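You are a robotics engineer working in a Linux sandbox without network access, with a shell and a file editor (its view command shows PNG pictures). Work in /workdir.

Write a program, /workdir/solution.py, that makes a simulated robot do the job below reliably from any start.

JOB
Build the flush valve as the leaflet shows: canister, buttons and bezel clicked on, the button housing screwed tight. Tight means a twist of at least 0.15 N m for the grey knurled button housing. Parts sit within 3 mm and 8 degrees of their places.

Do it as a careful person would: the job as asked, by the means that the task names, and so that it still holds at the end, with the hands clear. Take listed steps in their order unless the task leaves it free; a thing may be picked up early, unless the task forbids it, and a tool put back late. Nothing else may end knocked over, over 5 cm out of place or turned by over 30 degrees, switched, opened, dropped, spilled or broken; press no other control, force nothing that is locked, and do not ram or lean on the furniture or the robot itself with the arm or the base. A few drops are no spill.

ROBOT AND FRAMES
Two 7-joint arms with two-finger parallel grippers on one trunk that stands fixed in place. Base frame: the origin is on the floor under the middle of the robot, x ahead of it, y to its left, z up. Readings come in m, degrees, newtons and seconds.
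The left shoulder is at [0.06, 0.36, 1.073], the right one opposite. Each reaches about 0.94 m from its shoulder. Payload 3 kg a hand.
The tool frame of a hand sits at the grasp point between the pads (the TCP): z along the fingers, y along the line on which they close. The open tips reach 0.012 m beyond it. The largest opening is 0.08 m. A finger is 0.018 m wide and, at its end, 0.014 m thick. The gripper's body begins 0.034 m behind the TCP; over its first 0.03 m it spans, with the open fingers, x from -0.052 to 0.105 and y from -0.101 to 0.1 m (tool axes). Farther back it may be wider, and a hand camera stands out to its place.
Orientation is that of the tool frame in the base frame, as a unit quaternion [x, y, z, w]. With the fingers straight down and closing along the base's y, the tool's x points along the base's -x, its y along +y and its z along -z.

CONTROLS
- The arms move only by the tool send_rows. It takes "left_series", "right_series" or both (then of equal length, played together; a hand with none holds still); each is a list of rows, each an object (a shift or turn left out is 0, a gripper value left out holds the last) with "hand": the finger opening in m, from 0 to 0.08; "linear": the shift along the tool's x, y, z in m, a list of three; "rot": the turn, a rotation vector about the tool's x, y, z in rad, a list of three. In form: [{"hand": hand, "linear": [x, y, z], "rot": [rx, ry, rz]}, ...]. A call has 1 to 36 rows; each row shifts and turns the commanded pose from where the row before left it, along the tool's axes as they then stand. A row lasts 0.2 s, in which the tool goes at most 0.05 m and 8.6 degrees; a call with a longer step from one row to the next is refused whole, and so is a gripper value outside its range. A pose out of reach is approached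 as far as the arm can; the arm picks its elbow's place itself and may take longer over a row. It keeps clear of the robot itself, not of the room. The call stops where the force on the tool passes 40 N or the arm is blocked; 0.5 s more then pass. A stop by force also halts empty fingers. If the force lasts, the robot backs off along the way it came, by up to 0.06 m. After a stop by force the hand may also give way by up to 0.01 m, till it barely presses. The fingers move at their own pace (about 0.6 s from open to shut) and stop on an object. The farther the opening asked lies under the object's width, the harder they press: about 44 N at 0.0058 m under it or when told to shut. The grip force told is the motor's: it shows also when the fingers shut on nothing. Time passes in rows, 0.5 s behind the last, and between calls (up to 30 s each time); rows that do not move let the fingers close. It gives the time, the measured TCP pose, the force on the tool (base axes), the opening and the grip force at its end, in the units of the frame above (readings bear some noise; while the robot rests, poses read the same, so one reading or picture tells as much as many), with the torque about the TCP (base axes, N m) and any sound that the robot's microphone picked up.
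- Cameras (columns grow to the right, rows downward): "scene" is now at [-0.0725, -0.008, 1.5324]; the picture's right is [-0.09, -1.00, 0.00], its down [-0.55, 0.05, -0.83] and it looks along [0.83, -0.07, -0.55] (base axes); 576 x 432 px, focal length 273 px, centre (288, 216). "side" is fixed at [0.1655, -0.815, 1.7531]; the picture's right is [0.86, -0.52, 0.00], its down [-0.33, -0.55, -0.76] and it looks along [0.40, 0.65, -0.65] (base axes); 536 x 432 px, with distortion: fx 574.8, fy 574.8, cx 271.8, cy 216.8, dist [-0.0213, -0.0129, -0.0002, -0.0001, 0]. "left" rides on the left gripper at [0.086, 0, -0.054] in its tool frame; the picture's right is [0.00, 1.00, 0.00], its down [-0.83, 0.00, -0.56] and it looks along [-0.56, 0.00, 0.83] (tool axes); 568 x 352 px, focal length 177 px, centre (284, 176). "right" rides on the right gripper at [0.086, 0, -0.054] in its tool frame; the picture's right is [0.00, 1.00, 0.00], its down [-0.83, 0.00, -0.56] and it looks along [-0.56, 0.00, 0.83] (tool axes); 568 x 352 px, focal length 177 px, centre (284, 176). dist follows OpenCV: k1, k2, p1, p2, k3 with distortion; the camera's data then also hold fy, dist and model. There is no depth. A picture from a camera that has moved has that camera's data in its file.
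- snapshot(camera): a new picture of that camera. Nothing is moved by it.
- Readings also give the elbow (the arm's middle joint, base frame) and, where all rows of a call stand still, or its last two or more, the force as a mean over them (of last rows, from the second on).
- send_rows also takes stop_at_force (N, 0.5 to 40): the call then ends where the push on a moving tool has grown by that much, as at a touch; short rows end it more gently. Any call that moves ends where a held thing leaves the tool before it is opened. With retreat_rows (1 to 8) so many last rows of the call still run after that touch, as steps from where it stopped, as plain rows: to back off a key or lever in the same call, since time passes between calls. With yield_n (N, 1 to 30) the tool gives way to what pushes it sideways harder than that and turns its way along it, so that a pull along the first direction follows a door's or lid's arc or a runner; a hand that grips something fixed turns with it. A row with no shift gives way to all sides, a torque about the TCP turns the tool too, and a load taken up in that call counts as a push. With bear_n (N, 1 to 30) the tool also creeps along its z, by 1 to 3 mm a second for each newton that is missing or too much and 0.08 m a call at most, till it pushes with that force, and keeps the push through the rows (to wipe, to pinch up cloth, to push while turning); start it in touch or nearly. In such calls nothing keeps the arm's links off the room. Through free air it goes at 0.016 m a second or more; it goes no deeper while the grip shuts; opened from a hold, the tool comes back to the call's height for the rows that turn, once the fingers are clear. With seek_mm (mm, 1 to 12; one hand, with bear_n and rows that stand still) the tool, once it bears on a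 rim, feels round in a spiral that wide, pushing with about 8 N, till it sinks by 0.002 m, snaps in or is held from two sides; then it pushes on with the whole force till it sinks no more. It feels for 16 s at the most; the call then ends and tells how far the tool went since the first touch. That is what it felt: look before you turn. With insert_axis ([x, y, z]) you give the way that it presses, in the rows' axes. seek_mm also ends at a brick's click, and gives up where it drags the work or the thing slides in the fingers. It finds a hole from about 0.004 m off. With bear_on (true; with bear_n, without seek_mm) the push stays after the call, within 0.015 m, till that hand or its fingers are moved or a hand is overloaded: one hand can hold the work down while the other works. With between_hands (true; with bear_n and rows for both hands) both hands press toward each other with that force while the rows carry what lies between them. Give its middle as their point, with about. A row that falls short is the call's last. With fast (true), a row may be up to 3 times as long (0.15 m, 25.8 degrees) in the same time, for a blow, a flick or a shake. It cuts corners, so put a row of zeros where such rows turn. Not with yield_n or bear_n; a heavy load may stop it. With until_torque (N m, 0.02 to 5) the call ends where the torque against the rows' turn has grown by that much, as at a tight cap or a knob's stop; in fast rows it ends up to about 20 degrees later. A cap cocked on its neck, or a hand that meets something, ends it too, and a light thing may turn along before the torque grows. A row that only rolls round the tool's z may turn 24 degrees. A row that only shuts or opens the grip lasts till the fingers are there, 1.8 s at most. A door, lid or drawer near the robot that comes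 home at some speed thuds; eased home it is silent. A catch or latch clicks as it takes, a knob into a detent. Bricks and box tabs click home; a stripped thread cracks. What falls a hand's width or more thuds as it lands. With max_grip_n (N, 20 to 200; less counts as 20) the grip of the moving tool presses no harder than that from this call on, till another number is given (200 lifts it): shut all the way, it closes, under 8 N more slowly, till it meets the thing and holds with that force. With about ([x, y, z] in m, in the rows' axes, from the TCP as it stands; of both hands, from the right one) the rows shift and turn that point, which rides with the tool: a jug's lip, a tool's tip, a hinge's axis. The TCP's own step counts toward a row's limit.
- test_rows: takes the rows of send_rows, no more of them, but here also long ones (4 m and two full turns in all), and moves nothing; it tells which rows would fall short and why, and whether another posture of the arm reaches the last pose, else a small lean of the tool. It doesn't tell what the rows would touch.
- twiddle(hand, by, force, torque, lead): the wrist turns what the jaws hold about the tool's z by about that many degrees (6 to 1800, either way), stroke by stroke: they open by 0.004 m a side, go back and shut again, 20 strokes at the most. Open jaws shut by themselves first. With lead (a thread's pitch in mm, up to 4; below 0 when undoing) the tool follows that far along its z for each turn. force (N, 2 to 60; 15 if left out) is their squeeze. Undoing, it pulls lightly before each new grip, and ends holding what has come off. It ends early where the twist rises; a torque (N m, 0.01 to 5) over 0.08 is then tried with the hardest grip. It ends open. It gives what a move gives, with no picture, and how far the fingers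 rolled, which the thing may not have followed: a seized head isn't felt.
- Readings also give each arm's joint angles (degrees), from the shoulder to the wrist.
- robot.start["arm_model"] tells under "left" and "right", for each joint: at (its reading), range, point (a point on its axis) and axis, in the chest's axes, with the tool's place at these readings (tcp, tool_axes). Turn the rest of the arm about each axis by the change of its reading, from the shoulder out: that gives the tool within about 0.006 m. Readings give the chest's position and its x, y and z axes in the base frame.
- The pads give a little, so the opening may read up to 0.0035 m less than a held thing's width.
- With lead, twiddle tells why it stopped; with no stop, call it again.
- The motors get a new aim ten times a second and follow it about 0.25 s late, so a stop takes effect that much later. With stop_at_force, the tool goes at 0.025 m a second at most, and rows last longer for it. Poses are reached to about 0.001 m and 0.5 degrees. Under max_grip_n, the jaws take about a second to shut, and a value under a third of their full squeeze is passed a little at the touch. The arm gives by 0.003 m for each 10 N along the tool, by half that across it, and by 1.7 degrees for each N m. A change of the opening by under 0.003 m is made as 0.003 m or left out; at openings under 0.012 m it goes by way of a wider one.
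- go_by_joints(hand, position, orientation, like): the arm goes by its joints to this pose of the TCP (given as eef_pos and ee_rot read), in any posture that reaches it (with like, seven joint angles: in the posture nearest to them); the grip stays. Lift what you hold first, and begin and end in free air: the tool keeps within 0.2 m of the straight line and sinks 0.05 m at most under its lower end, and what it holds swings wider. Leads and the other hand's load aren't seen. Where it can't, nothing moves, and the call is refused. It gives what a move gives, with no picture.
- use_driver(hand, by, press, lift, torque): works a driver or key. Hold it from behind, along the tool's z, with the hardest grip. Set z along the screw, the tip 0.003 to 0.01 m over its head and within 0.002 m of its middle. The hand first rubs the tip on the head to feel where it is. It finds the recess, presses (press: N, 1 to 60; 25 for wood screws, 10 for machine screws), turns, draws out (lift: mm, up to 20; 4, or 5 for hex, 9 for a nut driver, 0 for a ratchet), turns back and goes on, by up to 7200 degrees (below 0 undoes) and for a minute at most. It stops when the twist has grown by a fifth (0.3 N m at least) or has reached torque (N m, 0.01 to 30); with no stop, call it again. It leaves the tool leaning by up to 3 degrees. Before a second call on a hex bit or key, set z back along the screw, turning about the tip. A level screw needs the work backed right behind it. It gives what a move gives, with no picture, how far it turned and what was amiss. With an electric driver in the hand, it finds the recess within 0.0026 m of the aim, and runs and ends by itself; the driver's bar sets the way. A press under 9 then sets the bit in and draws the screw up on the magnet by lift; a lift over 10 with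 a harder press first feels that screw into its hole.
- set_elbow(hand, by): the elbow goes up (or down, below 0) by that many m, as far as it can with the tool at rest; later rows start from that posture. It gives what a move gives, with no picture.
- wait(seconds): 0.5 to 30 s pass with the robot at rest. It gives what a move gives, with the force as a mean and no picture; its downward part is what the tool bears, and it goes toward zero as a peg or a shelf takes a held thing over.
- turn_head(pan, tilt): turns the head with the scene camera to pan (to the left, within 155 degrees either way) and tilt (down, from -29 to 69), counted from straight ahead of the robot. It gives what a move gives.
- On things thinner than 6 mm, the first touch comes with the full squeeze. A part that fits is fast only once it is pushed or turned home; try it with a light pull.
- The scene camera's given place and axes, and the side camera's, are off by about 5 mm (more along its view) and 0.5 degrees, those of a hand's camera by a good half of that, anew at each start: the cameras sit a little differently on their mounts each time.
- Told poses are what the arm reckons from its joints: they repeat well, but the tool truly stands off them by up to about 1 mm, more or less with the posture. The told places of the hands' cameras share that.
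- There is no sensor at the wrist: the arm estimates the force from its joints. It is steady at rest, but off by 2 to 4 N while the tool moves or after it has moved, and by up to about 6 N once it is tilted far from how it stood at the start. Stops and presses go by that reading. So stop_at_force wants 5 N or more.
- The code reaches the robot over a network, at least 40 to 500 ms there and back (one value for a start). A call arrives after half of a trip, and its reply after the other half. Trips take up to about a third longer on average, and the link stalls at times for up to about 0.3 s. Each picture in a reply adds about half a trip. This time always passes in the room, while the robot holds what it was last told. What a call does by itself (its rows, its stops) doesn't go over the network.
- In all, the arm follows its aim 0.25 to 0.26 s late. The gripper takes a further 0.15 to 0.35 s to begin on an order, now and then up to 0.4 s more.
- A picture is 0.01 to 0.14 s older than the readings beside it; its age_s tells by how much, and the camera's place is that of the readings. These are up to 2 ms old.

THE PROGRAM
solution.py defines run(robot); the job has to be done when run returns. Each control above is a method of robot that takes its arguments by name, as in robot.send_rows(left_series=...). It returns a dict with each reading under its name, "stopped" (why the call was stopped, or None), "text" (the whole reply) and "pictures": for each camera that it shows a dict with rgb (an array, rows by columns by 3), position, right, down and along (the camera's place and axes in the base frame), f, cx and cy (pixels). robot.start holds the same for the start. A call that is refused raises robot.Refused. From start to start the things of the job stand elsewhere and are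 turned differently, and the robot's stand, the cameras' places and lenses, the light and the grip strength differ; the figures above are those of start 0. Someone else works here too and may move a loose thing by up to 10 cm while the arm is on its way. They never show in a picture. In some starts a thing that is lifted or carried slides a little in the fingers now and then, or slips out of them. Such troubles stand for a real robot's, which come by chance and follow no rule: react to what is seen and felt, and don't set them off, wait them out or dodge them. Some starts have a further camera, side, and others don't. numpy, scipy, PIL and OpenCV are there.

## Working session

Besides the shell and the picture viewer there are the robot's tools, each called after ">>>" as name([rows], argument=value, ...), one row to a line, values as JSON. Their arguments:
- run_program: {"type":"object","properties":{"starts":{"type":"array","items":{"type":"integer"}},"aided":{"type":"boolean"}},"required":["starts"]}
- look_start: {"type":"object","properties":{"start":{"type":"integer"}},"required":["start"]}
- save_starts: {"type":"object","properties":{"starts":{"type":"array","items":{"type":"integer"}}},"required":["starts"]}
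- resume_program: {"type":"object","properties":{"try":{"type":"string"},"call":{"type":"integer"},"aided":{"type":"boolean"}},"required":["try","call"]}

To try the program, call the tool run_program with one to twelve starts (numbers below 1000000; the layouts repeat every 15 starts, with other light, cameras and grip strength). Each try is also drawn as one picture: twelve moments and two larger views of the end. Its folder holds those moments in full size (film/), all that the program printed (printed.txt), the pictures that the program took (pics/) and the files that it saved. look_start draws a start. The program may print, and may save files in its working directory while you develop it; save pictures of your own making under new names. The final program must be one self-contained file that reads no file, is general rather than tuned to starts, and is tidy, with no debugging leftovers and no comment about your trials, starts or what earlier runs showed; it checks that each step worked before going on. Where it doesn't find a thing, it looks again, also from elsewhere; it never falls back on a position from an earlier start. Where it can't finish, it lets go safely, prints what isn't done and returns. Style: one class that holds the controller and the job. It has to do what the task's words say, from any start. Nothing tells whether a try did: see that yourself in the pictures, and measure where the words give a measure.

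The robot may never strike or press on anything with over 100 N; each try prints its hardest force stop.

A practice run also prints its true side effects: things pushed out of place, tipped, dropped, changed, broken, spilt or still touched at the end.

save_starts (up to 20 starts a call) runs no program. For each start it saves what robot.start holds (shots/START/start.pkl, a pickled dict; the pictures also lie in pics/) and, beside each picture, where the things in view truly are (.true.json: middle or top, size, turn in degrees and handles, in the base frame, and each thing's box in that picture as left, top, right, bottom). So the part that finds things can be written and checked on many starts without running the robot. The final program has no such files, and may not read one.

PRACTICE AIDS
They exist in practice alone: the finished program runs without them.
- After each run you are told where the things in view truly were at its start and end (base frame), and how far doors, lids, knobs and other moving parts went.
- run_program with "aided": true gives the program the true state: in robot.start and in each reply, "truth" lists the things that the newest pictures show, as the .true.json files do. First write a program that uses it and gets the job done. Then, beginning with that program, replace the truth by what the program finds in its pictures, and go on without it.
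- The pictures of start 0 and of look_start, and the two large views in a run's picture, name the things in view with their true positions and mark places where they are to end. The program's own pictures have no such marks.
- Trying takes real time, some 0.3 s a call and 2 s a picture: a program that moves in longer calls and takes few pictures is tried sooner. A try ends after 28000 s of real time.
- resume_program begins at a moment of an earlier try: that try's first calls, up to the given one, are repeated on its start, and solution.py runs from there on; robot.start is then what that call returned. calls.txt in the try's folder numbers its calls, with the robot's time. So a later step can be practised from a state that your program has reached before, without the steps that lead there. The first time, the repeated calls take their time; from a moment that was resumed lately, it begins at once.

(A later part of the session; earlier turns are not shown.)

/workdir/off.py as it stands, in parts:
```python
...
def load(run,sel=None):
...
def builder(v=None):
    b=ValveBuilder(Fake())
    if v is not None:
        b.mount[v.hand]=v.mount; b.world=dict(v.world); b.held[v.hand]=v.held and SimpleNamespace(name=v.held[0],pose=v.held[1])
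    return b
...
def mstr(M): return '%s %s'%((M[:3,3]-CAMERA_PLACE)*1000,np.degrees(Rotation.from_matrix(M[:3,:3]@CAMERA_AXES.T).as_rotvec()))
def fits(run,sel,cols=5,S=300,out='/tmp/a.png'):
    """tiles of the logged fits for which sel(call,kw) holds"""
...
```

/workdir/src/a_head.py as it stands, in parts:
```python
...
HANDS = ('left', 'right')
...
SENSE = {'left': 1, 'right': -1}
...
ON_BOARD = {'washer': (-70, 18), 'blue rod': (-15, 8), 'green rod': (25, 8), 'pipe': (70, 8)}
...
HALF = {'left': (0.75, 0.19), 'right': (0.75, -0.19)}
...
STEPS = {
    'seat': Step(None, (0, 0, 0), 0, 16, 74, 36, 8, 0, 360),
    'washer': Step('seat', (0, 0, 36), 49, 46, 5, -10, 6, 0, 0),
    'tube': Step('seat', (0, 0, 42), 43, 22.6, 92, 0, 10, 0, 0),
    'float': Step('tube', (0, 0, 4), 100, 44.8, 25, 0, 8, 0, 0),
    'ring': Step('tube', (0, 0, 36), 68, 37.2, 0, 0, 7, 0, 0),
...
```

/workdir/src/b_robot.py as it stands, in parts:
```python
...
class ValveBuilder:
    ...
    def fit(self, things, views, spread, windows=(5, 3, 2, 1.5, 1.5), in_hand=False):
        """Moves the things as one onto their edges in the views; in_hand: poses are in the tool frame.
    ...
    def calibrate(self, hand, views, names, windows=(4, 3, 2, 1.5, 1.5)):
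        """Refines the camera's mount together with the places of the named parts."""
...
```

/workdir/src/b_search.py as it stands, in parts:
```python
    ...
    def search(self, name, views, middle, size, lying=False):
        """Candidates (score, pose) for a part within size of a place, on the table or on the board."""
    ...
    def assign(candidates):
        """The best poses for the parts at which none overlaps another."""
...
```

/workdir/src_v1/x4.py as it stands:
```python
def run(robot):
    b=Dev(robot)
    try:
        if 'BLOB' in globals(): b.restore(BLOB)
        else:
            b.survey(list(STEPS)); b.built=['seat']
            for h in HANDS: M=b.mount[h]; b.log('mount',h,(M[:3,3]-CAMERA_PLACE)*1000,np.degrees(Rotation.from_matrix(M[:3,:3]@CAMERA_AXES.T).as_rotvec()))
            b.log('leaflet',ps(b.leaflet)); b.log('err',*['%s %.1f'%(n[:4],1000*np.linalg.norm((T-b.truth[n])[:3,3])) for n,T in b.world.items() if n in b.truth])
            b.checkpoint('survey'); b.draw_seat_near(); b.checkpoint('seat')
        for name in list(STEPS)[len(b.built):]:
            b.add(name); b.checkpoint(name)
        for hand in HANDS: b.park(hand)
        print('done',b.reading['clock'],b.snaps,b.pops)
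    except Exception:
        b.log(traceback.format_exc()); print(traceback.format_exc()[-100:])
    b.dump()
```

```bash
cd /workdir && cat src/dev.py src/x4.py sm.py off.py; ls runs | tail -20
```

```text
# ---------------------------------------------------------------- development harness
import pickle, time, zlib, base64, traceback
np.set_printoptions(precision=2, suppress=True, linewidth=170)
NAMES={'valve seat':'seat','red seal washer':'washer','black piston tube':'tube','yellow float':'float','steel weight ring':'ring','white overflow pipe':'pipe','orange pipe brace':'brace','blue push rod':'blue rod','green push rod':'green rod','blue valve canister':'canister','grey knurled button housing':'housing','large flush button':'large button','small flush button':'small button','chrome button bezel':'bezel','valve parts board':'board'}
def true_poses(truth):
    out={}
    for t in truth or []:
        if t['name'] in NAMES:
            n=NAMES[t['name']]; R=yawed(t['yaw']); p=np.array([*t['centre'][:2],t['foot_top_z'][0]])
            if n=='seat': p-=R@[0.015,0,0]
            if t.get('tilt',0)>20: p=np.array(t['centre']); R=R@turn([0,np.radians(t['tilt']),0])
            out[n]=pose(p,R)
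    return out
def ps(T): return '%s yaw %.1f tilt %.1f'%(np.round(T[:3,3]*1000,1),heading_along(T) if toppled(T) else yaw_of(T),tilt_of(T))
class Dev(ValveBuilder):
    def __init__(s,robot):
        s.topple={}; s.ncall=0; s.trace=[]; s.tiles=[]; s.truth={}; s.views=[]
        super().__init__(robot); s.truth.update(true_poses(robot.start.get('truth')))
    def log(s,*a):
        with open('log.txt','a') as f: print('[%d %.0fs]'%(s.ncall,s.reading['clock']),*a,file=f)
    def state_of(self, hand, goal):
        T = self.tool(hand) @ self.held[hand].pose
        return (T[:3, 3] - goal[:3, 3]) * 1000, '%.2f' % tilt_of(T), self.reading[hand + '_contact_force'], self.opening(hand) * 1000
    def mishap(s,hand,name):
        """practice only: lets a part fall over on purpose"""
        if name not in s.topple: return
        way=s.topple.pop(name); T=s.tool(hand); low=apply(T@s.held[hand].pose,UP*0)
        d=yawed(way)[:,0]; lean=28 if height_of(name)>1.8*STEPS[name].width*MM else 65
        G=pose(T[:3,3]+UP*.02+(np.array([-.06,0,0]) if name in ON_BOARD or name=='tube' else 0),turn(np.cross(UP,d)*np.radians(lean))@T[:3,:3])
        s.move(hand,G); held=s.held[hand]; s.held[hand]=None; s.world[name]=s.tool(hand)@held.pose; s.set_fingers(hand,.08)
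        raise s.missing(name,'the %s was let fall'%name)
    def note(s,control,kw,rep):
        s.ncall+=1
        new=true_poses(rep.get('truth')); busy=[h.name for h in s.held.values() if h]+s.built
        for n,T in new.items():
            if n in s.truth and n not in busy and np.linalg.norm((T-s.truth[n])[:3,3])>.004: s.log('note moved',n,(T-s.truth[n])[:3,3]*1000,'yaw %.0f'%wrap(yaw_of(T)-yaw_of(s.truth[n])))
        s.truth.update(new)
        s.trace.append((s.ncall,control,{k:(v if 'series' not in k else len(v)) for k,v in kw.items()},rep['text'],rep.get('truth')))
        known=('stops so far','left_mean force','right_mean force','stopped','text','clock','truth','pictures','taken','chest position','chest axes','head pan, tilt')
        extra={k:v for k,v in rep.items() if k not in known and not any(k.endswith(e) for e in('_eef_pos','_ee_rot','_contact_force','_moment','_gripper_width','_grasp_force','_joint angles','_elbow',"z of"))}
        extra={k:v for k,v in extra.items() if not k.startswith('stopped')}
        if extra or rep['stopped']: s.log('  >>',(rep['stopped'] or '')[:70],extra or '')
    def snap(s,hand):
        v=super().snap(hand); v.n=s.ncall
        s.views.append(dict(n=v.n,hand=hand,tool=v.tool,f=v.f,opening=s.opening(hand),centre=v.centre,mount=s.mount[hand].copy(),world=dict(s.world),held=None if not s.held[hand] else (s.held[hand].name,s.held[hand].pose.copy()),truth=dict(s.truth)))
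        return v
    def fit(s,things,views,spread,*a,**kw):
        out=super().fit(things,views,spread,*a,**kw)
        s.trace.append((s.ncall,'fit',dict(things=things,views=[v.n for v in views],spread=spread,a=a,kw=kw,out=out,world=dict(s.world),mount=dict(s.mount),held={h:x and (x.name,x.pose.copy()) for h,x in s.held.items()}),'',None))
        n=list(things)[0]; A,B=things[n],out[0][n]
        s.log('    fit',list(things),'H' if kw.get('in_hand') else '',len(views),'d',(B-A)[:3,3]*1000,'r',np.degrees(Rotation.from_matrix(B[:3,:3]@A[:3,:3].T).as_rotvec()),'share %.2f'%out[1])
        return out
    def state(s): return {k:getattr(s,k) for k in('aim','offset','mount','held','world','leaflet','built','truth','clicks','ncall','lost','false_leads','home','turned','topple')}
    def checkpoint(s,tag):
        pickle.dump(s.state(),open('state_%d.pkl'%s.ncall,'wb')); s.log('== checkpoint',tag)
    def restore(s,blob):
        for k,v in pickle.loads(base64.b64decode(blob)).items(): setattr(s,k,v)
    def dump(s):
        pickle.dump(dict(trace=s.trace,views=s.views),open('trace.pkl','wb'))
    def report(s,C,found):
        out=[]
        for n in STEPS:
            c=sorted(C[n],key=lambda o:-o[0])
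            if not c: continue
            if n not in found: out.append(n[:4]+' MISSING %.0f'%(100*c[0][0])); continue
            sc=[x for x,T in c if T is found[n]][0]; riv=[x for x,T in c if np.linalg.norm((T-found[n])[:2,3])>.012 and apart(n,T,found)]
            err=np.linalg.norm((found[n]-s.truth[n])[:3,3])*1000 if n in s.truth else -1
            out.append('%s %.0f/%.0f'%(n[:4],100*sc,100*(riv or [0])[0])+(' ERR%.0f'%err if err>6 else ''))
        s.log('found',*out)
    def tr(s,*names):
        s.log('truth',*['%s %s;'%(n,ps(s.truth[n])) for n in names if n in s.truth])
TOPPLE=['tube','tube','canister','pipe','green rod','blue rod','small button','large button','float','bezel','housing']; NTOP=5
def run(robot):
    b=Dev(robot)
    try:
        if 'BLOB' in globals():
            b.restore(BLOB)
            if b.lost or any(b.held.values()): b.free_hands()
        else:
            rng=np.random.default_rng(int(robot.start['pictures']['scene']['rgb'].sum()))
            b.topple={str(n):rng.uniform(0,360) for n in rng.permutation(TOPPLE)[:NTOP]}; b.log('topple',b.topple)
            b.survey(0); b.built=['seat']
            b.log('leaflet',ps(b.leaflet)); b.log('err',*['%s %.1f'%(n[:4],1000*np.linalg.norm((T-b.truth[n])[:3,3])) for n,T in b.world.items() if n in b.truth])
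            b.checkpoint('survey')
        b.topple.update(globals().get('MORE',{}))
        for name in list(STEPS)[len(b.built):]:
            b.persist(b.put_on,name)
            if name=='housing': b.checkpoint('screw'); b.persist(b.screw,name)
            if name in('housing','bezel'): b.persist(b.press_home,name)
            b.checkpoint(name)
        for hand in HANDS: b.park(hand)
        print('done',b.reading['clock'],b.clicks)
    except Exception:
        b.log(traceback.format_exc()); print(traceback.format_exc()[-100:])
    b.dump()
"""short summary of a run's log"""
import sys,re,glob
for d in sorted(glob.glob('runs/'+sys.argv[1]+'*')):
    print('##',d); out=''
    for l in open(d+'/log.txt'):
        l=l.rstrip(); m=re.match(r'\[(\d+) (\d+)s\] +(.*)',l)
        if not m:
            if 'Trouble:' in l or 'Error' in l: out+='\n !!'+l[-120:]
            continue
        n,t,r=m.groups()
        if r.startswith('====='): out+='\n%s/%ss %s'%(n,t,r[6:].replace('pitch ','p').replace('rolls ','').replace('drop ','d'))
        elif r.startswith('entry'): out+=' '+('X' if 'True' in r else 'o')
        elif r.startswith('down'): out+=' v%s'%re.search(r'([-\d.]+) *\]',r).group(1)
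        elif r.startswith('click'): out+=' click%s'%r.split()[1]
        elif r.startswith('grip'): out+=' g%.1f'%float(r.split()[1])
        elif r.startswith('turned'): out+=' '+r[:12]
        elif r.startswith('candidate'): out=out[:-4]
        elif r.startswith('fit'): out+=' '+('h' if ' H ' in r else '')+r[-3:]
        elif r.startswith('note'): out+=' <'+r[5:].replace('; the commanded pose is now the measured one','')+'>'
        elif 'heard' in r: out+=' '+re.search(r"'heard': '(.*?)'",r).group(1).upper()
    print(out[1:])
"""offline helpers"""
import pickle,glob,re,sys,time,json,os
from PIL import Image
def source(extra=()):
    return ''.join(open(f).read() for f in sorted(glob.glob('/workdir/src/[a-c]_*.py')))+open('/workdir/src/dev.py').read()
exec(compile(source(),'all','exec'))
class Fake:
    def __init__(s): s.start=pickle.load(open('/workdir/shots/0/start.pkl','rb'))
def rundir(run): return run if os.path.isdir(run) else glob.glob(f'/workdir/runs/{run}')[0]
def _B(v):
    b=ValveBuilder(Fake()); b.mount[v.hand]=v.mount; return b
def load(run,sel=None):
    d=rundir(run); D=pickle.load(open(d+'/trace.pkl','rb'))
    files=sorted(f for f in glob.glob(d+'/pics/*.png') if not os.path.basename(f).startswith('000'))
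    files.sort(key=lambda f:int(os.path.basename(f).split('_')[0]))
    files=[f for f in files if 'left' in f or 'right' in f][-len(D['views']):]
    V={}
    for v,f in zip(D['views'],files):
        if sel is not None and not sel(len(V),v['n']): continue
        v=SimpleNamespace(**v); v.file=f; v.rgb=np.asarray(Image.open(f).convert('RGB')); v.image=cv2.GaussianBlur(v.rgb.astype(np.float32),(0,0),.6); v.strength=edge_strength(v.image); v.depth=_B(v).gripper_depth(v,v.opening); V[v.n]=v
    return V,D['trace']
def builder(v=None):
    b=ValveBuilder(Fake())
    if v is not None:
        b.mount[v.hand]=v.mount; b.world=dict(v.world); b.held[v.hand]=v.held and SimpleNamespace(name=v.held[0],pose=v.held[1])
    return b
def tile(b,v,things,S=320,label='',pad=24):
    uv=[b.project(v,apply(T,b.edges_of(v,n,dict(things))[0])) for n,T in things]
    allp=np.vstack([b.project(v,apply(T,hull_points(n))) for n,T in things]); allp=np.clip(allp,0,[568,352])
    mid=(allp.max(0)+allp.min(0))/2; z=S/((allp.max(0)-allp.min(0)).max()+pad)
    A=np.array([[z,0,S/2-z*mid[0]],[0,z,S/2-z*mid[1]]]); im=cv2.warpAffine(v.rgb,A,(S,S),flags=cv2.INTER_CUBIC)
    for k,U in enumerate(uv):
        for u in U: cv2.circle(im,tuple(np.round((u*z+A[:,2])*8).astype(int)),7,[(255,0,255),(0,255,255),(0,255,0)][k%3],-1,cv2.LINE_AA,3)
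    cv2.putText(im,'%s %s'%(v.n,label),(2,12),0,.45,(0,255,0)); return im
def sheet(tiles,out='/tmp/a.png',cols=5):
    tiles=list(tiles)
    while len(tiles)%cols: tiles.append(tiles[0]*0)
    Image.fromarray(np.vstack([np.hstack(tiles[i:i+cols]) for i in range(0,len(tiles),cols)])).save(out)
def mstr(M): return '%s %s'%((M[:3,3]-CAMERA_PLACE)*1000,np.degrees(Rotation.from_matrix(M[:3,:3]@CAMERA_AXES.T).as_rotvec()))
def fits(run,sel,cols=5,S=300,out='/tmp/a.png'):
    """tiles of the logged fits for which sel(call,kw) holds"""
    V,tr=load(run); tiles=[]
    for n,c,kw,_,_ in tr:
        if c=='fit' and sel(n,kw):
            for k in kw['views']:
                v=V[k]; b=builder(v); b.mount=kw['mount']; b.world=kw['world']; h=kw['held'][v.hand]; b.held[v.hand]=h and SimpleNamespace(name=h[0],pose=h[1])
                th=[(nm,v.tool@T if kw['kw'].get('in_hand') else T) for nm,T in kw['out'][0].items()]
                tiles.append(tile(b,v,th,S,label=list(kw['things'])[-1]+' %.2f'%kw['out'][1]))
    sheet(tiles,out,cols)
def crops(run,ns,box=(164,60,404,300),z=1.5,cols=4,out='/tmp/a.png'):
    V,tr=load(run); tiles=[]
    for n in ns:
        im=cv2.resize(V[n].rgb[box[1]:box[3],box[0]:box[2]],None,fx=z,fy=z,interpolation=cv2.INTER_CUBIC); cv2.putText(im,str(n),(2,12),0,.45,(0,255,0)); tiles.append(im)
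    sheet(tiles,out,cols)
017_start105
017_start111
017_start114
017_start118
019_start120
019_start121
019_start122
019_start123
019_start124
019_start125
019_start126
019_start127
019_start128
019_start129
020_start132
020_start133
020_start134
020_start136
020_start139
020_start140
```

```bash
cd /workdir && python sm.py 020 | cut -c1-900
```

```text
## runs/020_start132
44/100s washer right p0 0 20 1 d12 .73 g45.6 .61 h.74 o v11.12 <moved washer [  0.   0. -11.] yaw 0> .85
67/168s tube left p20 20 0 -2 d0 .88 g21.7 <moved tube [ 31.  83. -99.] yaw 29> <the tube was let fall> <found tube [742.4 122.2 763.1] yaw 35.7 tilt 96.6>
91/213s tube left p22 77 53 -2 d15 <the left arm stopped: it fell short>
93/222s tube left p22 77 53 -2 d15 <the left arm stopped: it fell short>
94/226s tube left p22 77 52 -2 d3 <moved float [1. 7. 0.] yaw 0> <moved float [ 6. 51.  0.] yaw 3> <moved float [ 4. 28.  0.] yaw -1> .45 .88 g21.5 <the left arm stopped: it fell short>
110/265s tube left p30 67 -169 -2 d0 .79 .45 .23 g22.1 .62 .69 h.80 o v1.74 .96
134/311s float left p0 0 0 2 d43 .03 <the float is not where it was> <found float [731.8 258.  740. ] yaw -0.0 tilt 0.0>
147/339s float left p0 0 20 -1 d43 .80 g43.4 .68 .80 h.76 o v43.48 <moved float [  2.   0. -44.] yaw -1> .87
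173/389s ring left p0 0 0 -4 d22 .72 g36.7 .67 .65 h.64 o v21.93 <moved ring [  0.   0. -21.] yaw 0> .75
200/437s canister left p45 45 0 0 d0 .72 g32.5 <moved canister [-22. -89. -92.] yaw 76> <the canister was let fall> <found canister [919.  180.4 768.8] yaw -106.2 tilt 90.0> <no arm can take the canister where it is> <found canister [918.3 181.2 768.8] yaw -105.5 tilt 90.0> <no arm can take the canister where it is> <found canister [918.4 181.1 768.8] yaw -105.8 tilt 90.0> <no arm can take the canister where it is> <found canister [918.5 181.1 768.8] yaw -105.6 tilt 90.0> <no arm can take the canister where it is> <found canister [918.7 181.1 768.8] yaw -105.8 tilt 90.0> <no arm can take the canister where it is> <found canister [918.4 181.1 768.8] yaw -105.8 tilt 90.0> <no arm can take the canister where it is> <found canister [918.5 181.1 768.8] yaw -105.7 tilt 90.0> <no arm can take the canister where it is>
 !!<run_path>.Trouble: giving up on the canister
## runs/020_start133
44/89s washer right p0 0 10 -31 d12 .88 g45.1 .82 h.95 X X X o v12.42 <moved washer [  0.   0. -12.] yaw 0> .91
80/176s tube left p0 0 90 -5 d0 .79 g22.3 <moved tube [ 20.  42. -67.] yaw 24> <moved float [-16. -19.   0.] yaw 31> <the tube was let fall> <the tube is not to be found> <found tube [714.3  22.9 782. ] yaw -61.1 tilt 0.0>
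175/375s float left p0 0 -60 0 d43 .17 .73 g44.1 .65 .42 h.72 o v43.46 <moved float [  1.   0. -47.] yaw -1> .68
200/417s ring left p0 0 -30 0 d22 .66 g35.6 .66 .44 h.63 o v21.58 <moved ring [  1.   0. -25.] yaw 0> .60
225/456s canister left p0 0 0 1 d0 .83 .81 g31.6 .74 .71 h.58 h.59 h.42 h.42 h.28 h.20 h.42 h.26 h.23 h.23 h.25 h.41 h.27 h.24 h.22 h.17 o v1.57 SNAP click28.0
250/498s pipe right p5 5 0 -85 d0 .82 .48 g29.1 .84 .89 h.79 o v-0.98 .81
277/538s brace left p0 0 92 -33 d0 .96 .97 .35 g44.2 .72 .86 h.80 o v0.5 <moved brace [ 1.  0. -5.] yaw 0> .47
302/578s housing left p0 0 -70 7 d0 .86 g47.3 <moved housing [  5. -17. -71.] yaw 84> <the housing was let fall> <found housing [958.5 -86.3 740. ] yaw -112.7 tilt 0.0> <no arm can take the housing where it is> <found housing [956.7 -84.1 740. ] yaw -150.8 tilt 0.0> <no arm can take the housing where it is> <found housing [960.7 -86.3 740. ] yaw -110.0 tilt 0.0> <no arm can take the housing where it is> <found housing [956.5 -84.1 740. ] yaw -150.6 tilt 0.0> <no arm can take the housing where it is> <found housing [956.6 -83.9 740. ] yaw -149.6 tilt 0.0> <no arm can take the housing where it is> <found housing [960.8 -87.9 740. ] yaw -109.8 tilt 0.0> <no arm can take the housing where it is> <found housing [960.9 -86.  740. ] yaw -109.5 tilt 0.0> <no arm can take the housing where it is>
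 !!<run_path>.Trouble: giving up on the housing
## runs/020_start134
44/88s seat right [-25.  20.   0.] .15 .12 .12 .13 .16 .17 .54 .59 .20 .18 .44 .28 .38 .17 <the seat has been moved>
51/127s seat right [-36.19  30.16   0.  ] .57 g15.4
68/150s washer right p10 10 -30 1 d10 .79 g45.4 .64 h.74 o v9.35 <moved washer [ 0.  0. -9.] yaw -1> .73
94/189s seat right [-30.  25.   0.] .71 .71 g15.1
112/215s tube left p35 35 -10 3 d0 .89 .58 g22.4 <moved tube [ 92. 102. -99.] yaw -11> <the tube was let fall> <the tube is not to be found> <found tube [749.5  -7.2 782. ] yaw -98.6 tilt 0.0>
207/407s float left p10 10 -70 -2 d44 .72 g44.6 .58 .24 h.51 h.72 h.29 h.71 h.29 h.22 h.25 h.28 h.21 h.20 h.20 h.21 h.17 h.18 h.24 h.20 o v44.38 <moved float [  0.   0. -48.] yaw 0> .70
231/448s ring left p5 5 0 5 d21 .64 g35.9 .63 .43 h.74 o v20.88 <moved ring [ -1.   1. -24.] yaw 0> .39 .70
262/490s canister left p10 10 0 3 d0 .78 g32.7 <moved canister [   1.   20. -121.] yaw -2> <the canister was let fall> <found canister [859.3 305.9 740. ] yaw -0.0 tilt 0.0>
284/523s canister left p10 10 -10 -4 d0 .81 g32.7 .70 .54 h.78 o v2.2 SNAP click28.0
310/568s pipe right p5 5 0 -61 d0 .84 .33 g28.4 .56 .64 h.80 o v-0.53 .85
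339/612s brace left p0 0 87 -68 d0 .96 .35 g44.3 .72 .79 h.82 o v0.33 .48
363/651s housing left p5 5 -80 -24 d0 .90 g47.3 <moved housing [-136. -125. -472.] yaw -10> <the housing was let fall> <moved housing [ 252.    2. -331.] yaw 12> THUD, THUD <the housing is not to be found> <the housing is not to be found> <the housing is not to be found> <the housing is not to be found> <the housing is not to be found> <the housing is not to be found> <found housing [ 992.5 -231.8  740. ] yaw -107.6 tilt 0.0> <no arm can take the housing where it is>
 !!<run_path>.Trouble: giving up on the housing
## runs/020_start136
44/89s washer right p5 5 -20 29 d12 .15 .43 <the washer is not where it was> <found washer [ 801.6 -245.7  740. ] yaw -0.0 tilt 0.0>
59/143s washer right p5 5 -20 29 d3 .23 .36 g45.6 <the washer slipped out of the fingers> <found washer [ 784.1 -185.4  740. ] yaw -0.0 tilt 0.0>
103/228s washer right p0 0 -130 34 d3 .16 .80 g69.0 <the fingers did not shut on the washer> <moved blue rod [1. 4. 0.] yaw -1> <moved board [1. 4. 0.] yaw -1> <found washer [ 785.  -185.4  740. ] yaw -0.0 tilt 0.0>
125/268s washer right p5 5 10 34 d3 .20 .65 <moved washer [-3. 41.  0.] yaw 23> <moved pipe [-1. 31.  0.] yaw -2> <moved blue rod [-1. 29.  0.] yaw 7> <moved green rod [-1. 30.  0.] yaw 4> <moved board [-2. 30.  0.] yaw 0> g0.0 <the fingers did not shut on the washer> <moved pipe [-6.  1.  0.] yaw 0> <moved blue rod [-6.  1.  0.] yaw 0> <moved green rod [-6.  1.  0.] yaw 0> <moved board [-6.  0.  0.] yaw 0> <found washer [ 781.8 -145.3  740. ] yaw 0.0 tilt 0.0>
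147/306s washer right p0 0 50 31 d3 .60 g38.1 <the fingers did not shut on the washer> <found washer [ 782.  -145.6  740. ] yaw -0.0 tilt 0.0>
169/346s washer right p15 15 -30 -39 d1 .13 .71 <moved washer [0. 7. 0.] yaw -10> <moved pipe [-18.  18.   0.] yaw 0> <moved blue rod [-19.  19.   0.] yaw 4> <moved green rod [-19.  18.   0.] yaw 7> <moved board [-18.  18.   0.] yaw 0> g0.0 <the fingers did not shut on the washer> <moved pipe [-7.  1.  0.] yaw 0> <moved blue rod [-8.  1.  0.] yaw 0> <moved green rod [-7.  2.  0.] yaw 0> <moved board [-7.  2.  0.] yaw 0> <found washer [ 780.4 -138.8  740. ] yaw -0.0 tilt 0.0>
191/383s washer right p5 5 70 -109 d2 .74 .62 .29 <moved washer [ 8. 23.  0.] yaw 26> <moved pipe [26. 18.  0.] yaw 0> <moved blue rod [28. 17.  0.] yaw -3> <moved green rod [26. 17.  0.] yaw 1> <moved board [27. 16.  0.] yaw -1> g0.0 <the fingers did not shut on the washer> <moved pipe [-5.  0.  0.] yaw 0> <moved blue rod [-6.  0.  0.] yaw 0> <moved green rod [-5.  0.  0.] yaw 0> <moved board [-6.  1.  0.] yaw 0> <found washer [ 788.4 -115.7  740. ] yaw -0.0 tilt 0.0>
211/422s washer right p15 15 -80 -31 d1 .19 .66 <moved washer [1. 5. 0.] yaw 5> g37.8 <the fingers did not shut on the washer>
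 !!<run_path>.Trouble: giving up on the washer
## runs/020_start139
44/93s washer right p15 15 10 -3 d9 .84 g45.9 .77 h.84 o v10.25 <moved washer [  0.   0. -10.] yaw 0> .90
65/154s tube left p20 20 0 -3 d0 .78 .73 g22.4 <moved tube [  17.  -93. -100.] yaw 39> <the tube was let fall> <found tube [784.8 -70.3 763.1] yaw 78.1 tilt 96.6>
89/196s tube right p22 22 -54 -133 d0 to table .33 g0.0 <the fingers did not shut on the tube> <found tube [815.4  29.6 763.1] yaw -102.7 tilt 96.6>
108/236s tube right p27 72 -57 -180 d0 .20 .26 <the tube is not where it was> <found tube [814.9  29.2 763.1] yaw -102.3 tilt 96.6> <no arm can take the tube where it is> <found tube [815.4  30.3 763.1] yaw -102.7 tilt 96.6>
129/285s tube right p27 72 -57 -180 d0 .22 .35 <the tube has been moved>
134/296s tube right p22 23 -55 -133 d0 to table .30 <the tube is not where it was> <found tube [814.9  29.5 763.1] yaw -102.5 tilt 96.6>
147/319s tube right p27 72 -57 -180 d0 .22 .32 <the tube is not where it was> <found tube [814.9  29.2 763.1] yaw -102.5 tilt 96.6>
160/346s tube right p27 72 -57 -180 d0 .21 .27 <the tube is not where it was>
 !!<run_path>.Trouble: giving up on the tube
## runs/020_start140
44/102s seat left [-30. -25.   0.] .62 g15.3
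61/161s washer right p20 20 0 2 d9 .82 g45.6 .51 h.86 o v9.45 <moved washer [  1.  -1. -10.] yaw 0> .75
84/204s tube left p15 15 0 -5 d0 .83 g21.9 .73 .71 h.85 o v-0.17 .78
111/251s float left p0 0 0 0 d43 .81 g43.2 <moved float [ 54.  63. -59.] yaw 169> <the float was let fall> <found float [822.8 241.  762.5] yaw -163.9 tilt 90.0>
131/294s float left p15 75 -154 6 d23 .92 g43.8 <the left arm stopped: it fell short>
150/343s float left p28 70 -134 -4 d17 .93 g42.3 .96 .96 h.89 o v93.55 o v89.7 o v49.52 o v35.86 X X <the left arm stopped: it fell short>
203/458s float left p18 75 -118 6 d23 .80 g42.9 <the left arm stopped: it fell short>
223/514s float left p25 75 -119 6 d26 .82 g42.3 <the left arm stopped: it fell short>
242/566s float left p25 75 -119 6 d26 .87 g42.0 <the left arm stopped: it fell short>
262/616s float left p15 75 -118 6 d23 .40 g43.8 <the left arm stopped: it fell short>
283/672s float left p15 75 -134 6 d23 .20 <the float is not where it was>
 !!<run_path>.Trouble: giving up on the float
```

```bash
cd /workdir && sed -n 1,75p runs/020_start136/log.txt | cut -c1-220
```

```text
[0 0s] topple {'float': 178.92432553987035, 'small button': 27.19175573368303, 'pipe': 112.0390239134892, 'housing': 9.42698077617072, 'green rod': 86.80661570212882}
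[44 89s] found seat 48/37 wash 38/3 tube 42/9 floa 51/6 ring 49/29 cani 40/4 pipe 42/23 ERR10 brac 42/19 hous 38/19 gree 18/3 ERR8 blue 29/16 ERR8 smal 27/25 ERR255 larg 41/28 beze 37/23
[44 89s] found seat 55/40 wash 48/2 tube 50/10 floa 64/7 ring 56/26 cani 47/4 pipe 43/23 ERR9 brac 48/21 hous 51/32 gree 23/2 ERR8 blue 36/15 ERR8 smal 28/27 larg 52/25 beze 45/29
[44 89s] leaflet 0.6834471181011993
[44 89s] leaflet [ 892. -128.  740.] yaw 0.0 tilt 0.0
[44 89s] err seat 1.0 wash 1.4 tube 0.4 floa 1.0 ring 0.5 cani 0.9 pipe 9.0 brac 0.4 hous 0.8 gree 8.3 blue 8.1 smal 1.4 larg 3.4 beze 1.9
[44 89s] == checkpoint survey
[44 89s] ===== washer right pitch 5 5 rolls -20 29 drop 12 
[50 127s]     fit ['washer']  3 d [ 0.16 -0.61 -0.54] r [0. 0. 0.] share 0.15
[50 127s]     fit ['washer']  3 d [ 1.87  0.99 -1.64] r [-0.  0. -0.] share 0.43
[50 127s] note the washer is not where it was
[50 127s] == checkpoint trouble
[59 143s]     fit ['washer']  4 d [-0.05 -0.07 -0.14] r [-0. -0.  0.] share 0.27
[59 143s]    candidate 0.51 0.27 -> 0.19 [ 802. -246.  758.] yaw 0.0 tilt 0.0
[59 143s]     fit ['washer']  4 d [-0.39  0.25  0.25] r [ 0. -0. -0.] share 0.37
[59 143s]    candidate 0.36 0.37 -> 0.22 [ 802. -246.  740.] yaw 0.0 tilt 0.0
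[59 143s]     fit ['washer']  4 d [ 0.44 -0.21 -0.05] r [0. 0. 0.] share 0.31
[59 143s]    candidate 0.00 0.31 -> 0.01 [740.6  -4.4 788. ] yaw -60.4 tilt 0.0
[59 143s]     fit ['washer']  4 d [ 0.32 -0.1   0.07] r [0. 0. 0.] share 0.29
[59 143s]    candidate 0.00 0.29 -> 0.01 [740.6  -4.4 782. ] yaw -60.4 tilt 0.0
[59 143s]     fit ['washer']  4 d [-0.28 -0.25 -0.  ] r [-0. -0.  0.] share 0.27
[59 143s]    candidate 0.00 0.27 -> 0.01 [740.6  -4.4 776. ] yaw -60.4 tilt 0.0
[59 143s] truth washer [ 801. -245.  758.] yaw -94.0 tilt 0.0;
[59 143s] note found washer [ 801.6 -245.7  740. ] yaw -0.0 tilt 0.0
[59 143s] ===== washer right pitch 5 5 rolls -20 29 drop 3 
[65 153s]     fit ['washer']  3 d [ 0.08  0.15 -0.  ] r [ 0. -0.  0.] share 0.23
[65 153s]     fit ['washer']  3 d [ 1.31  0.44 -0.95] r [0. 0. 0.] share 0.36
[68 157s]    settle [ 0.62 -0.18  0.39]
[69 158s]    settle [-0.48 -0.38  0.49]
[70 160s]    settle [-0.28 -0.08 -0.11]
[71 162s] grip 45.6 37.0 [0.6, 0.4, -2.0]
[73 165s]   >> stopped in row 4 (right hand): the held thing left the tool; the comma 
[73 165s] note the washer slipped out of the fingers
[73 165s] == checkpoint trouble
[82 181s]     fit ['washer']  4 d [ 0.32 -0.13 -0.17] r [-0. -0. -0.] share 0.26
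[82 181s]    candidate 0.41 0.26 -> 0.16 [ 784.8 -184.9  740. ] yaw 0.0 tilt 0.0
[82 181s]     fit ['washer']  4 d [0.15 0.29 0.01] r [0. 0. 0.] share 0.23
[82 181s]    candidate 0.19 0.23 -> 0.10 [ 788.8 -184.9  758. ] yaw 0.0 tilt 0.0
[82 181s]     fit ['washer']  4 d [-0.17  0.13 -0.03] r [0. 0. 0.] share 0.15
[82 181s]    candidate 0.18 0.15 -> 0.06 [ 778.8 -178.9  758. ] yaw 0.0 tilt 0.0
[82 181s]     fit ['washer']  4 d [-0.06  0.61  0.02] r [ 0. -0.  0.] share 0.25
[82 181s]    candidate 0.00 0.25 -> 0.01 [740.6  -4.4 788. ] yaw -60.4 tilt 0.0
[82 181s]     fit ['washer']  4 d [ 0.12  0.1  -0.  ] r [-0. -0.  0.] share 0.20
[82 181s]    candidate 0.00 0.20 -> 0.01 [740.6  -4.4 782. ] yaw -60.4 tilt 0.0
[82 181s]     fit ['washer']  4 d [ 0.38  0.6  -0.02] r [-0. -0. -0.] share 0.27
[82 181s]    candidate 0.00 0.27 -> 0.01 [740.6  -4.4 776. ] yaw -60.4 tilt 0.0
[103 228s]     fit ['washer']  5 d [ 0.11  0.57 -0.25] r [ 0. -0. -0.] share 0.37
[103 228s]    candidate 0.42 0.37 -> 0.24 [ 784. -186.  740.] yaw 0.0 tilt 0.0
[103 228s]     fit ['washer']  5 d [ 0.12 -0.01 -0.06] r [ 0. -0.  0.] share 0.21
[103 228s]    candidate 0.22 0.21 -> 0.10 [ 776. -188.  758.] yaw 0.0 tilt 0.0
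[103 228s]     fit ['washer']  5 d [-0.55  0.25  0.  ] r [-0.  0. -0.] share 0.27
[103 228s]    candidate 0.00 0.27 -> 0.01 [740.6  -4.4 788. ] yaw -60.4 tilt 0.0
[103 228s]     fit ['washer']  5 d [-0.23  0.36  0.03] r [-0.  0.  0.] share 0.24
[103 228s]    candidate 0.00 0.24 -> 0.01 [740.6  -4.4 782. ] yaw -60.4 tilt 0.0
[103 228s]     fit ['washer']  5 d [ 0.41 -0.46 -0.01] r [-0. -0.  0.] share 0.20
[103 228s]    candidate 0.00 0.20 -> 0.00 [740.6  -4.4 776. ] yaw -60.4 tilt 0.0
[103 228s] truth washer [ 785. -186.  740.] yaw -89.0 tilt 0.0;
[103 228s] note found washer [ 784.1 -185.4  740. ] yaw -0.0 tilt 0.0
[103 228s] ===== washer right pitch 0 0 rolls -130 34 drop 3 
[109 239s]     fit ['washer']  3 d [ 0.42 -0.16  0.19] r [-0.  0.  0.] share 0.16
[109 239s]     fit ['washer']  3 d [-1.73  0.66 -1.85] r [0. 0. 0.] share 0.80
[112 242s]    settle [ 1.12 -0.39  5.65]
[113 244s]    settle [ 0.82 -0.19  5.55]
[114 246s]    settle [ 0.92 -0.19  5.75]
[115 248s]    settle [0.92 0.01 5.55]
[116 249s]   >> stopped in row 1 (right hand): the force on the tool passed its limit  
[116 249s] grip 69.0 0.8 [-0.8, -0.8, -0.3]
[116 249s] note the fingers did not shut on the washer
[116 249s] == checkpoint trouble
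[117 250s] note moved blue rod [1. 4. 0.] yaw -1
[117 250s] note moved board [1. 4. 0.] yaw -1
[125 268s]     fit ['washer']  4 d [ 0.58 -0.6  -0.51] r [ 0.  0. -0.] share 0.42
[125 268s]    candidate 0.40 0.42 -> 0.27 [ 784.4 -184.8  740. ] yaw 0.0 tilt 0.0
[125 268s]     fit ['washer']  4 d [-0.03 -0.54  0.01] r [-0. -0.  0.] share 0.21
[125 268s]    candidate 0.18 0.21 -> 0.09 [ 782.4 -190.8  758. ] yaw 0.0 tilt 0.0
```

```bash
cd /workdir && python -c "
exec(open('off.py').read())
fits('020_start136',lambda n,kw:n in(50,59) and kw['things']['washer'][1,3]<-.2,cols=7,S=220)
"
```

```text
(no output)
```

View /tmp/a.png

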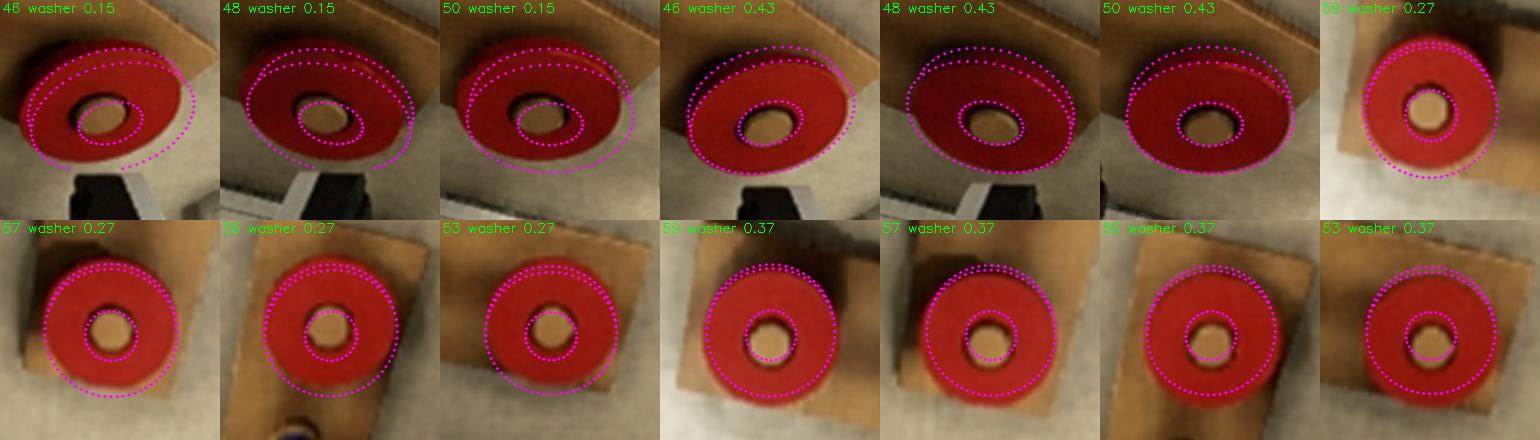

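```bash
cd /workdir && cat > /tmp/t1.py <<'EOF'
exec(open('off.py').read())
import sys
for d in sorted(glob.glob('runs/019*')+glob.glob('runs/020*')):
    D=pickle.load(open(d+'/trace.pkl','rb'))
    st=sorted(glob.glob(d+'/state_*.pkl'),key=lambda f:int(f.split('_')[-1][:-4]))[0]
    S=pickle.load(open(st,'rb'))
    V,tr=load(d,lambda i,n:i<20)
    views=list(V.values())
    truth={}
    for v in views: truth.update(v.truth)
    out=d[-8:]
    for hand in HANDS:
        b=builder(); vs=[v for v in views if v.hand==hand]
        b.world={n:T for n,T in truth.items() if n!='board'}
        near=[n for n,T in b.world.items() if T[1,3]*SENSE[hand]>-0.05]
        W=dict(b.world)
        b.calibrate(hand,vs,near,(8,6,4,3,2)); b.world=dict(W); b.calibrate(hand,vs,near,(4,3,2,1.5,1.5))
        sh=np.mean([b.fit({n:b.world[n]},vs,(1,1,.1,0,0,1),windows=(1.5,))[1] for n in near])
        b2=builder(); b2.mount=S['mount']; b2.world=S['world']
        sh2=np.mean([b2.fit({n:b2.world[n]},vs,(1,1,.1,0,0,1),windows=(1.5,))[1] for n in near if n in b2.world])
        print(out,hand,'true',mstr(b.mount[hand]),'%.2f'%sh,' run',mstr(S['mount'][hand]),'%.2f'%sh2, 'f',vs[0].f)
EOF
python /tmp/t1.py
```

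```text
start120 left true [ 1.24 -1.83 -7.21] [ 0.   -0.24 -0.32] 0.90  run [ 1.18 -1.74 -7.34] [ 0.02 -0.23 -0.31] 0.88 f 177.2
start120 right true [ 1.31  0.88 -6.07] [0.05 0.09 0.08] 0.84  run [ 1.14  0.93 -6.34] [0.06 0.15 0.1 ] 0.85 f 177.2
start121 left true [ 4.36 -0.63 -4.99] [-0.2   0.19 -0.14] 0.86  run [ 4.32 -0.65 -5.1 ] [-0.2   0.21 -0.15] 0.83 f 177.2
start121 right true [ 0.05  0.75 -3.05] [-0.15  0.03  0.15] 0.83  run [ 0.05  0.82 -3.11] [-0.14  0.03  0.15] 0.84 f 177.2
start122 left true [2.09 3.42 0.23] [-0.07  0.02  0.11] 0.85  run [1.96 3.48 0.13] [-0.05  0.05  0.11] 0.83 f 177.2
start122 right true [ 1.32  2.93 -2.26] [0.12 0.08 0.25] 0.88  run [ 1.29  2.92 -2.27] [0.11 0.08 0.25] 0.88 f 177.2
start123 left true [ 1.78  1.43 -1.34] [ 0.22  0.2  -0.05] 0.89  run [ 1.75  1.49 -1.36] [ 0.23  0.2  -0.05] 0.84 f 177.2
start123 right true [-0.17  2.03  1.7 ] [ 0.07 -0.07  0.05] 0.86  run [-0.29  1.95  1.66] [ 0.06 -0.05  0.04] 0.84 f 177.2
start124 left true [ 2.76 -0.06 -2.46] [ 0.01  0.08 -0.16] 0.85  run [ 2.71 -0.12 -2.53] [-0.01  0.08 -0.16] 0.83 f 177.2
start124 right true [ 3.52 -0.5  -2.21] [-0.15 -0.07 -0.05] 0.78  run [ 3.47 -0.43 -2.23] [-0.14 -0.06 -0.06] 0.79 f 177.2
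start125 left true [ 2.04  0.96 -1.08] [ 0.35  0.19 -0.18] 0.78  run [ 1.92  1.07 -1.35] [ 0.37  0.23 -0.16] 0.77 f 177.2
start125 right true [-2.07 -0.21 -2.85] [ 0.04 -0.02  0.03] 0.75  run [-2.03 -0.12 -2.94] [0.05 0.02 0.06] 0.72 f 177.2
start126 left true [ 2.51  0.21 -3.64] [ 0.13 -0.28 -0.06] 0.89  run [ 2.48  0.23 -3.63] [ 0.13 -0.28 -0.06] 0.84 f 177.2
start126 right true [ 2.67 -3.18 -3.5 ] [ 0.13  0.03 -0.14] 0.83  run [ 2.73 -3.25 -3.36] [ 0.14  0.01 -0.15] 0.85 f 177.2
start127 left true [ 0.84  0.99 -2.34] [-0.04  0.08  0.57] 0.76  run [ 0.79  0.98 -2.43] [-0.03  0.11  0.56] 0.71 f 177.2
start127 right true [-2.24 -0.69  2.07] [-0.02  0.15 -0.57] 0.79  run [-1.91 -0.78  2.34] [-0.01  0.03 -0.58] 0.79 f 177.2
start128 left true [ 2.37 -0.19 -4.52] [-0.04 -0.23  0.1 ] 0.79  run [ 2.34 -0.08 -4.51] [-0.02 -0.22  0.08] 0.76 f 177.2
start128 right true [1.08 0.71 1.5 ] [-0.17  0.05  0.07] 0.79  run [0.98 0.64 1.51] [-0.18  0.06  0.07] 0.83 f 177.2
start129 left true [ 0.02 -0.53 -1.52] [-0.04  0.05  0.2 ] 0.90  run [ 0.02 -0.52 -1.57] [-0.04  0.06  0.21] 0.89 f 177.2
start129 right true [-2.85  5.97 -1.  ] [0.11 0.32 0.25] 0.81  run [-2.7   5.69 -0.89] [0.1  0.29 0.25] 0.79 f 177.2
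start132 left true [-1.15 -0.42  2.09] [0.09 0.42 0.28] 0.91  run [-1.23 -0.42  1.97] [0.1  0.44 0.29] 0.89 f 177.2
start132 right true [ 3.4   1.2  -0.72] [ 0.37 -0.34 -0.34] 0.74  run [ 3.26  1.22 -0.75] [ 0.38 -0.31 -0.32] 0.74 f 177.2
start133 left true [-1.96  1.18  2.98] [-0.02 -0.02 -0.19] 0.89  run [-1.99  1.19  3.  ] [-0.02 -0.02 -0.19] 0.86 f 177.2
start133 right true [-1.07  1.37  1.71] [-0.24  0.1   0.19] 0.87  run [-1.09  1.28  1.66] [-0.27  0.11  0.18] 0.88 f 177.2
start134 left true [1.7  1.37 0.15] [-0.04  0.04 -0.16] 0.84  run [1.68 1.43 0.03] [-0.04  0.05 -0.15] 0.81 f 177.2
start134 right true [-3.27 -0.98  4.05] [-0.28 -0.05  0.12] 0.67  run [-3.52 -0.36  5.  ] [-0.22 -0.13  0.23] 0.80 f 177.2
start136 left true [ 6.17 -1.79 -3.53] [ 0.04 -0.2   0.09] 0.80  run [ 6.   -1.79 -4.13] [ 0.07 -0.1   0.07] 0.82 f 177.2
start136 right true [-2.63 -0.42 -2.11] [-0.04 -0.33  0.07] 0.74  run [-0.28 -1.75  1.02] [-0.34 -0.51  0.07] 0.47 f 177.2
start139 left true [-1.58  0.97  0.56] [-0.13  0.07 -0.07] 0.81  run [-1.78  1.05  0.48] [-0.11  0.12 -0.06] 0.79 f 177.2
start139 right true [ 2.76  1.08 -4.04] [ 0.22  0.09 -0.1 ] 0.86  run [ 2.78  1.14 -4.02] [ 0.23  0.09 -0.1 ] 0.87 f 177.2
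start140 left true [ 2.85  0.38 -4.28] [-0.07 -0.   -0.06] 0.91  run [ 2.57  0.6  -4.48] [-0.04  0.06 -0.02] 0.86 f 177.2
start140 right true [ 1.18 -1.54  3.69] [ 0.07 -0.09 -0.26] 0.76  run [ 1.17 -1.06  4.  ] [ 0.17 -0.14 -0.23] 0.79 f 177.2
```

```bash
cd /workdir && cat > /tmp/t2.py <<'EOF'
exec(open('off.py').read())
V,tr=load('020_start136',lambda i,n:i<20)
views=list(V.values()); truth={}
for v in views: truth.update(v.truth)
views={h:[v for v in views if v.hand==h] for h in HANDS}
b=builder()
for windows in ((8, 6, 4, 3, 2), (4, 3, 2, 1.5, 1.5),(4, 3, 2, 1.5, 1.5)):
    C={name: sum((b.search(name, views[hand], HALF[hand], 0.29) for hand in HANDS), []) for name in STEPS}
    b.world=b.assign(C)
    for n in ON_BOARD: print(n,[('%.2f'%s,np.round((T-truth[n])[:3,3]*1000)) for s,T in sorted(C[n],key=lambda c:-c[0])[:3]])
    for hand in HANDS:
        near=[n for n,T in b.world.items() if T[1,3]*SENSE[hand]>-0.05]
        for w in windows:
            b.calibrate(hand,views[hand],near,(w,)); print(hand,w,mstr(b.mount[hand]))
        print({n:'%.2f'%b.fit({n:b.world[n]},views[hand],(1,1,.1,0,0,1),windows=(1.5,))[1] for n in near})
EOF
python /tmp/t2.py
```

```text
washer [('0.38', array([-1.,  1.,  0.])), ('0.30', array([  5.,  -1., -18.])), ('0.03', array([-59., 533., -18.]))]
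blue rod [('0.29', array([ 0.,  0., -8.])), ('0.16', array([132., 158.,   0.])), ('0.14', array([-6.,  2.,  0.]))]
green rod [('0.18', array([ 1., -2., -8.])), ('0.12', array([-7.,  2.,  0.])), ('0.03', array([-1., 20.,  0.]))]
pipe [('0.42', array([ 2., -5., -8.])), ('0.36', array([-2.,  5.,  0.])), ('0.23', array([-48., 447.,   0.]))]
left 8 [ 1.38 -0.26 -1.48] [0.04 0.03 0.07]
left 6 [ 2.22 -0.41 -2.37] [0.08 0.05 0.11]
left 4 [ 2.74 -0.57 -2.82] [0.09 0.05 0.12]
left 3 [ 3.2  -0.73 -3.14] [0.09 0.04 0.11]
left 2 [ 3.48 -0.86 -3.39] [0.08 0.03 0.09]
{'seat': '0.36', 'tube': '0.57', 'float': '0.57', 'ring': '0.51', 'canister': '0.44', 'brace': '0.57', 'housing': '0.50'}
right 8 [-0.09 -0.9   0.37] [-0.17 -0.2  -0.01]
right 6 [-0.19 -1.33  0.53] [-0.25 -0.29  0.  ]
right 4 [-0.22 -1.48  0.57] [-0.29 -0.33  0.03]
right 3 [-0.24 -1.53  0.57] [-0.31 -0.35  0.05]
right 2 [-0.27 -1.58  0.55] [-0.32 -0.35  0.06]
{'seat': '0.49', 'washer': '0.31', 'pipe': '0.54', 'green rod': '0.60', 'blue rod': '0.56', 'small button': '0.43', 'large button': '0.56', 'bezel': '0.36'}
washer [('0.48', array([-1.,  1.,  0.])), ('0.28', array([  5.,  -1., -18.])), ('0.03', array([ 11., -43., -18.]))]
blue rod [('0.36', array([ 0., -2., -8.])), ('0.26', array([-2.,  2.,  0.])), ('0.15', array([104., 154.,   0.]))]
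green rod [('0.23', array([ 1., -2., -8.])), ('0.14', array([-5.,  2.,  0.])), ('0.02', array([-1., 20.,  0.]))]
pipe [('0.43', array([ 0., -5., -8.])), ('0.40', array([-2.,  5.,  0.])), ('0.24', array([-100.,  391.,    0.]))]
left 4 [ 4.53 -1.22 -3.9 ] [ 0.08 -0.    0.11]
left 3 [ 5.3  -1.55 -4.07] [ 0.07 -0.05  0.09]
left 2 [ 5.64 -1.7  -4.12] [ 0.07 -0.08  0.08]
left 1.5 [ 5.83 -1.76 -4.13] [ 0.07 -0.09  0.07]
left 1.5 [ 6.   -1.79 -4.13] [ 0.07 -0.1   0.07]
{'seat': '0.64', 'tube': '0.85', 'float': '0.86', 'ring': '0.78', 'canister': '0.77', 'brace': '0.98', 'housing': '0.89'}
right 4 [-0.28 -1.76  0.74] [-0.34 -0.42  0.06]
right 3 [-0.27 -1.8   0.89] [-0.35 -0.46  0.06]
right 2 [-0.28 -1.78  0.94] [-0.35 -0.48  0.07]
right 1.5 [-0.29 -1.76  0.98] [-0.34 -0.49  0.07]
right 1.5 [-0.28 -1.75  1.02] [-0.34 -0.51  0.07]
{'seat': '0.42', 'washer': '0.34', 'pipe': '0.53', 'green rod': '0.60', 'blue rod': '0.59', 'small button': '0.36', 'large button': '0.50', 'bezel': '0.39'}
washer [('0.51', array([-1.,  1.,  0.])), ('0.27', array([  3.,  -1., -18.])), ('0.04', array([-59., 535., -18.]))]
blue rod [('0.36', array([ 0., -2., -8.])), ('0.30', array([-2.,  2.,  0.])), ('0.17', array([122., 158.,   0.]))]
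green rod [('0.24', array([ 1., -2., -8.])), ('0.17', array([-3.,  2.,  0.])), ('0.02', array([-1., 20.,  0.]))]
pipe [('0.43', array([ 0., -5., -8.])), ('0.41', array([-2.,  5.,  0.])), ('0.24', array([-100.,  391.,    0.]))]
left 4 [ 6.32 -1.82 -4.05] [ 0.08 -0.16  0.07]
left 3 [ 6.39 -1.82 -4.03] [ 0.08 -0.17  0.07]
left 2 [ 6.4  -1.82 -4.05] [ 0.09 -0.16  0.07]
left 1.5 [ 6.38 -1.81 -4.07] [ 0.09 -0.16  0.07]
left 1.5 [ 6.38 -1.81 -4.08] [ 0.09 -0.15  0.07]
{'seat': '0.67', 'tube': '0.85', 'float': '0.88', 'ring': '0.78', 'canister': '0.83', 'brace': '0.98', 'housing': '0.92'}
right 4 [-0.24 -1.99  1.15] [-0.38 -0.58  0.06]
right 3 [-0.19 -2.05  1.23] [-0.39 -0.62  0.06]
right 2 [-0.14 -2.07  1.25] [-0.39 -0.65  0.06]
right 1.5 [-0.1  -2.1   1.28] [-0.4  -0.67  0.06]
right 1.5 [-0.05 -2.12  1.32] [-0.4  -0.69  0.06]
{'seat': '0.48', 'washer': '0.40', 'pipe': '0.48', 'green rod': '0.60', 'blue rod': '0.59', 'small button': '0.43', 'large button': '0.55', 'bezel': '0.36'}
```

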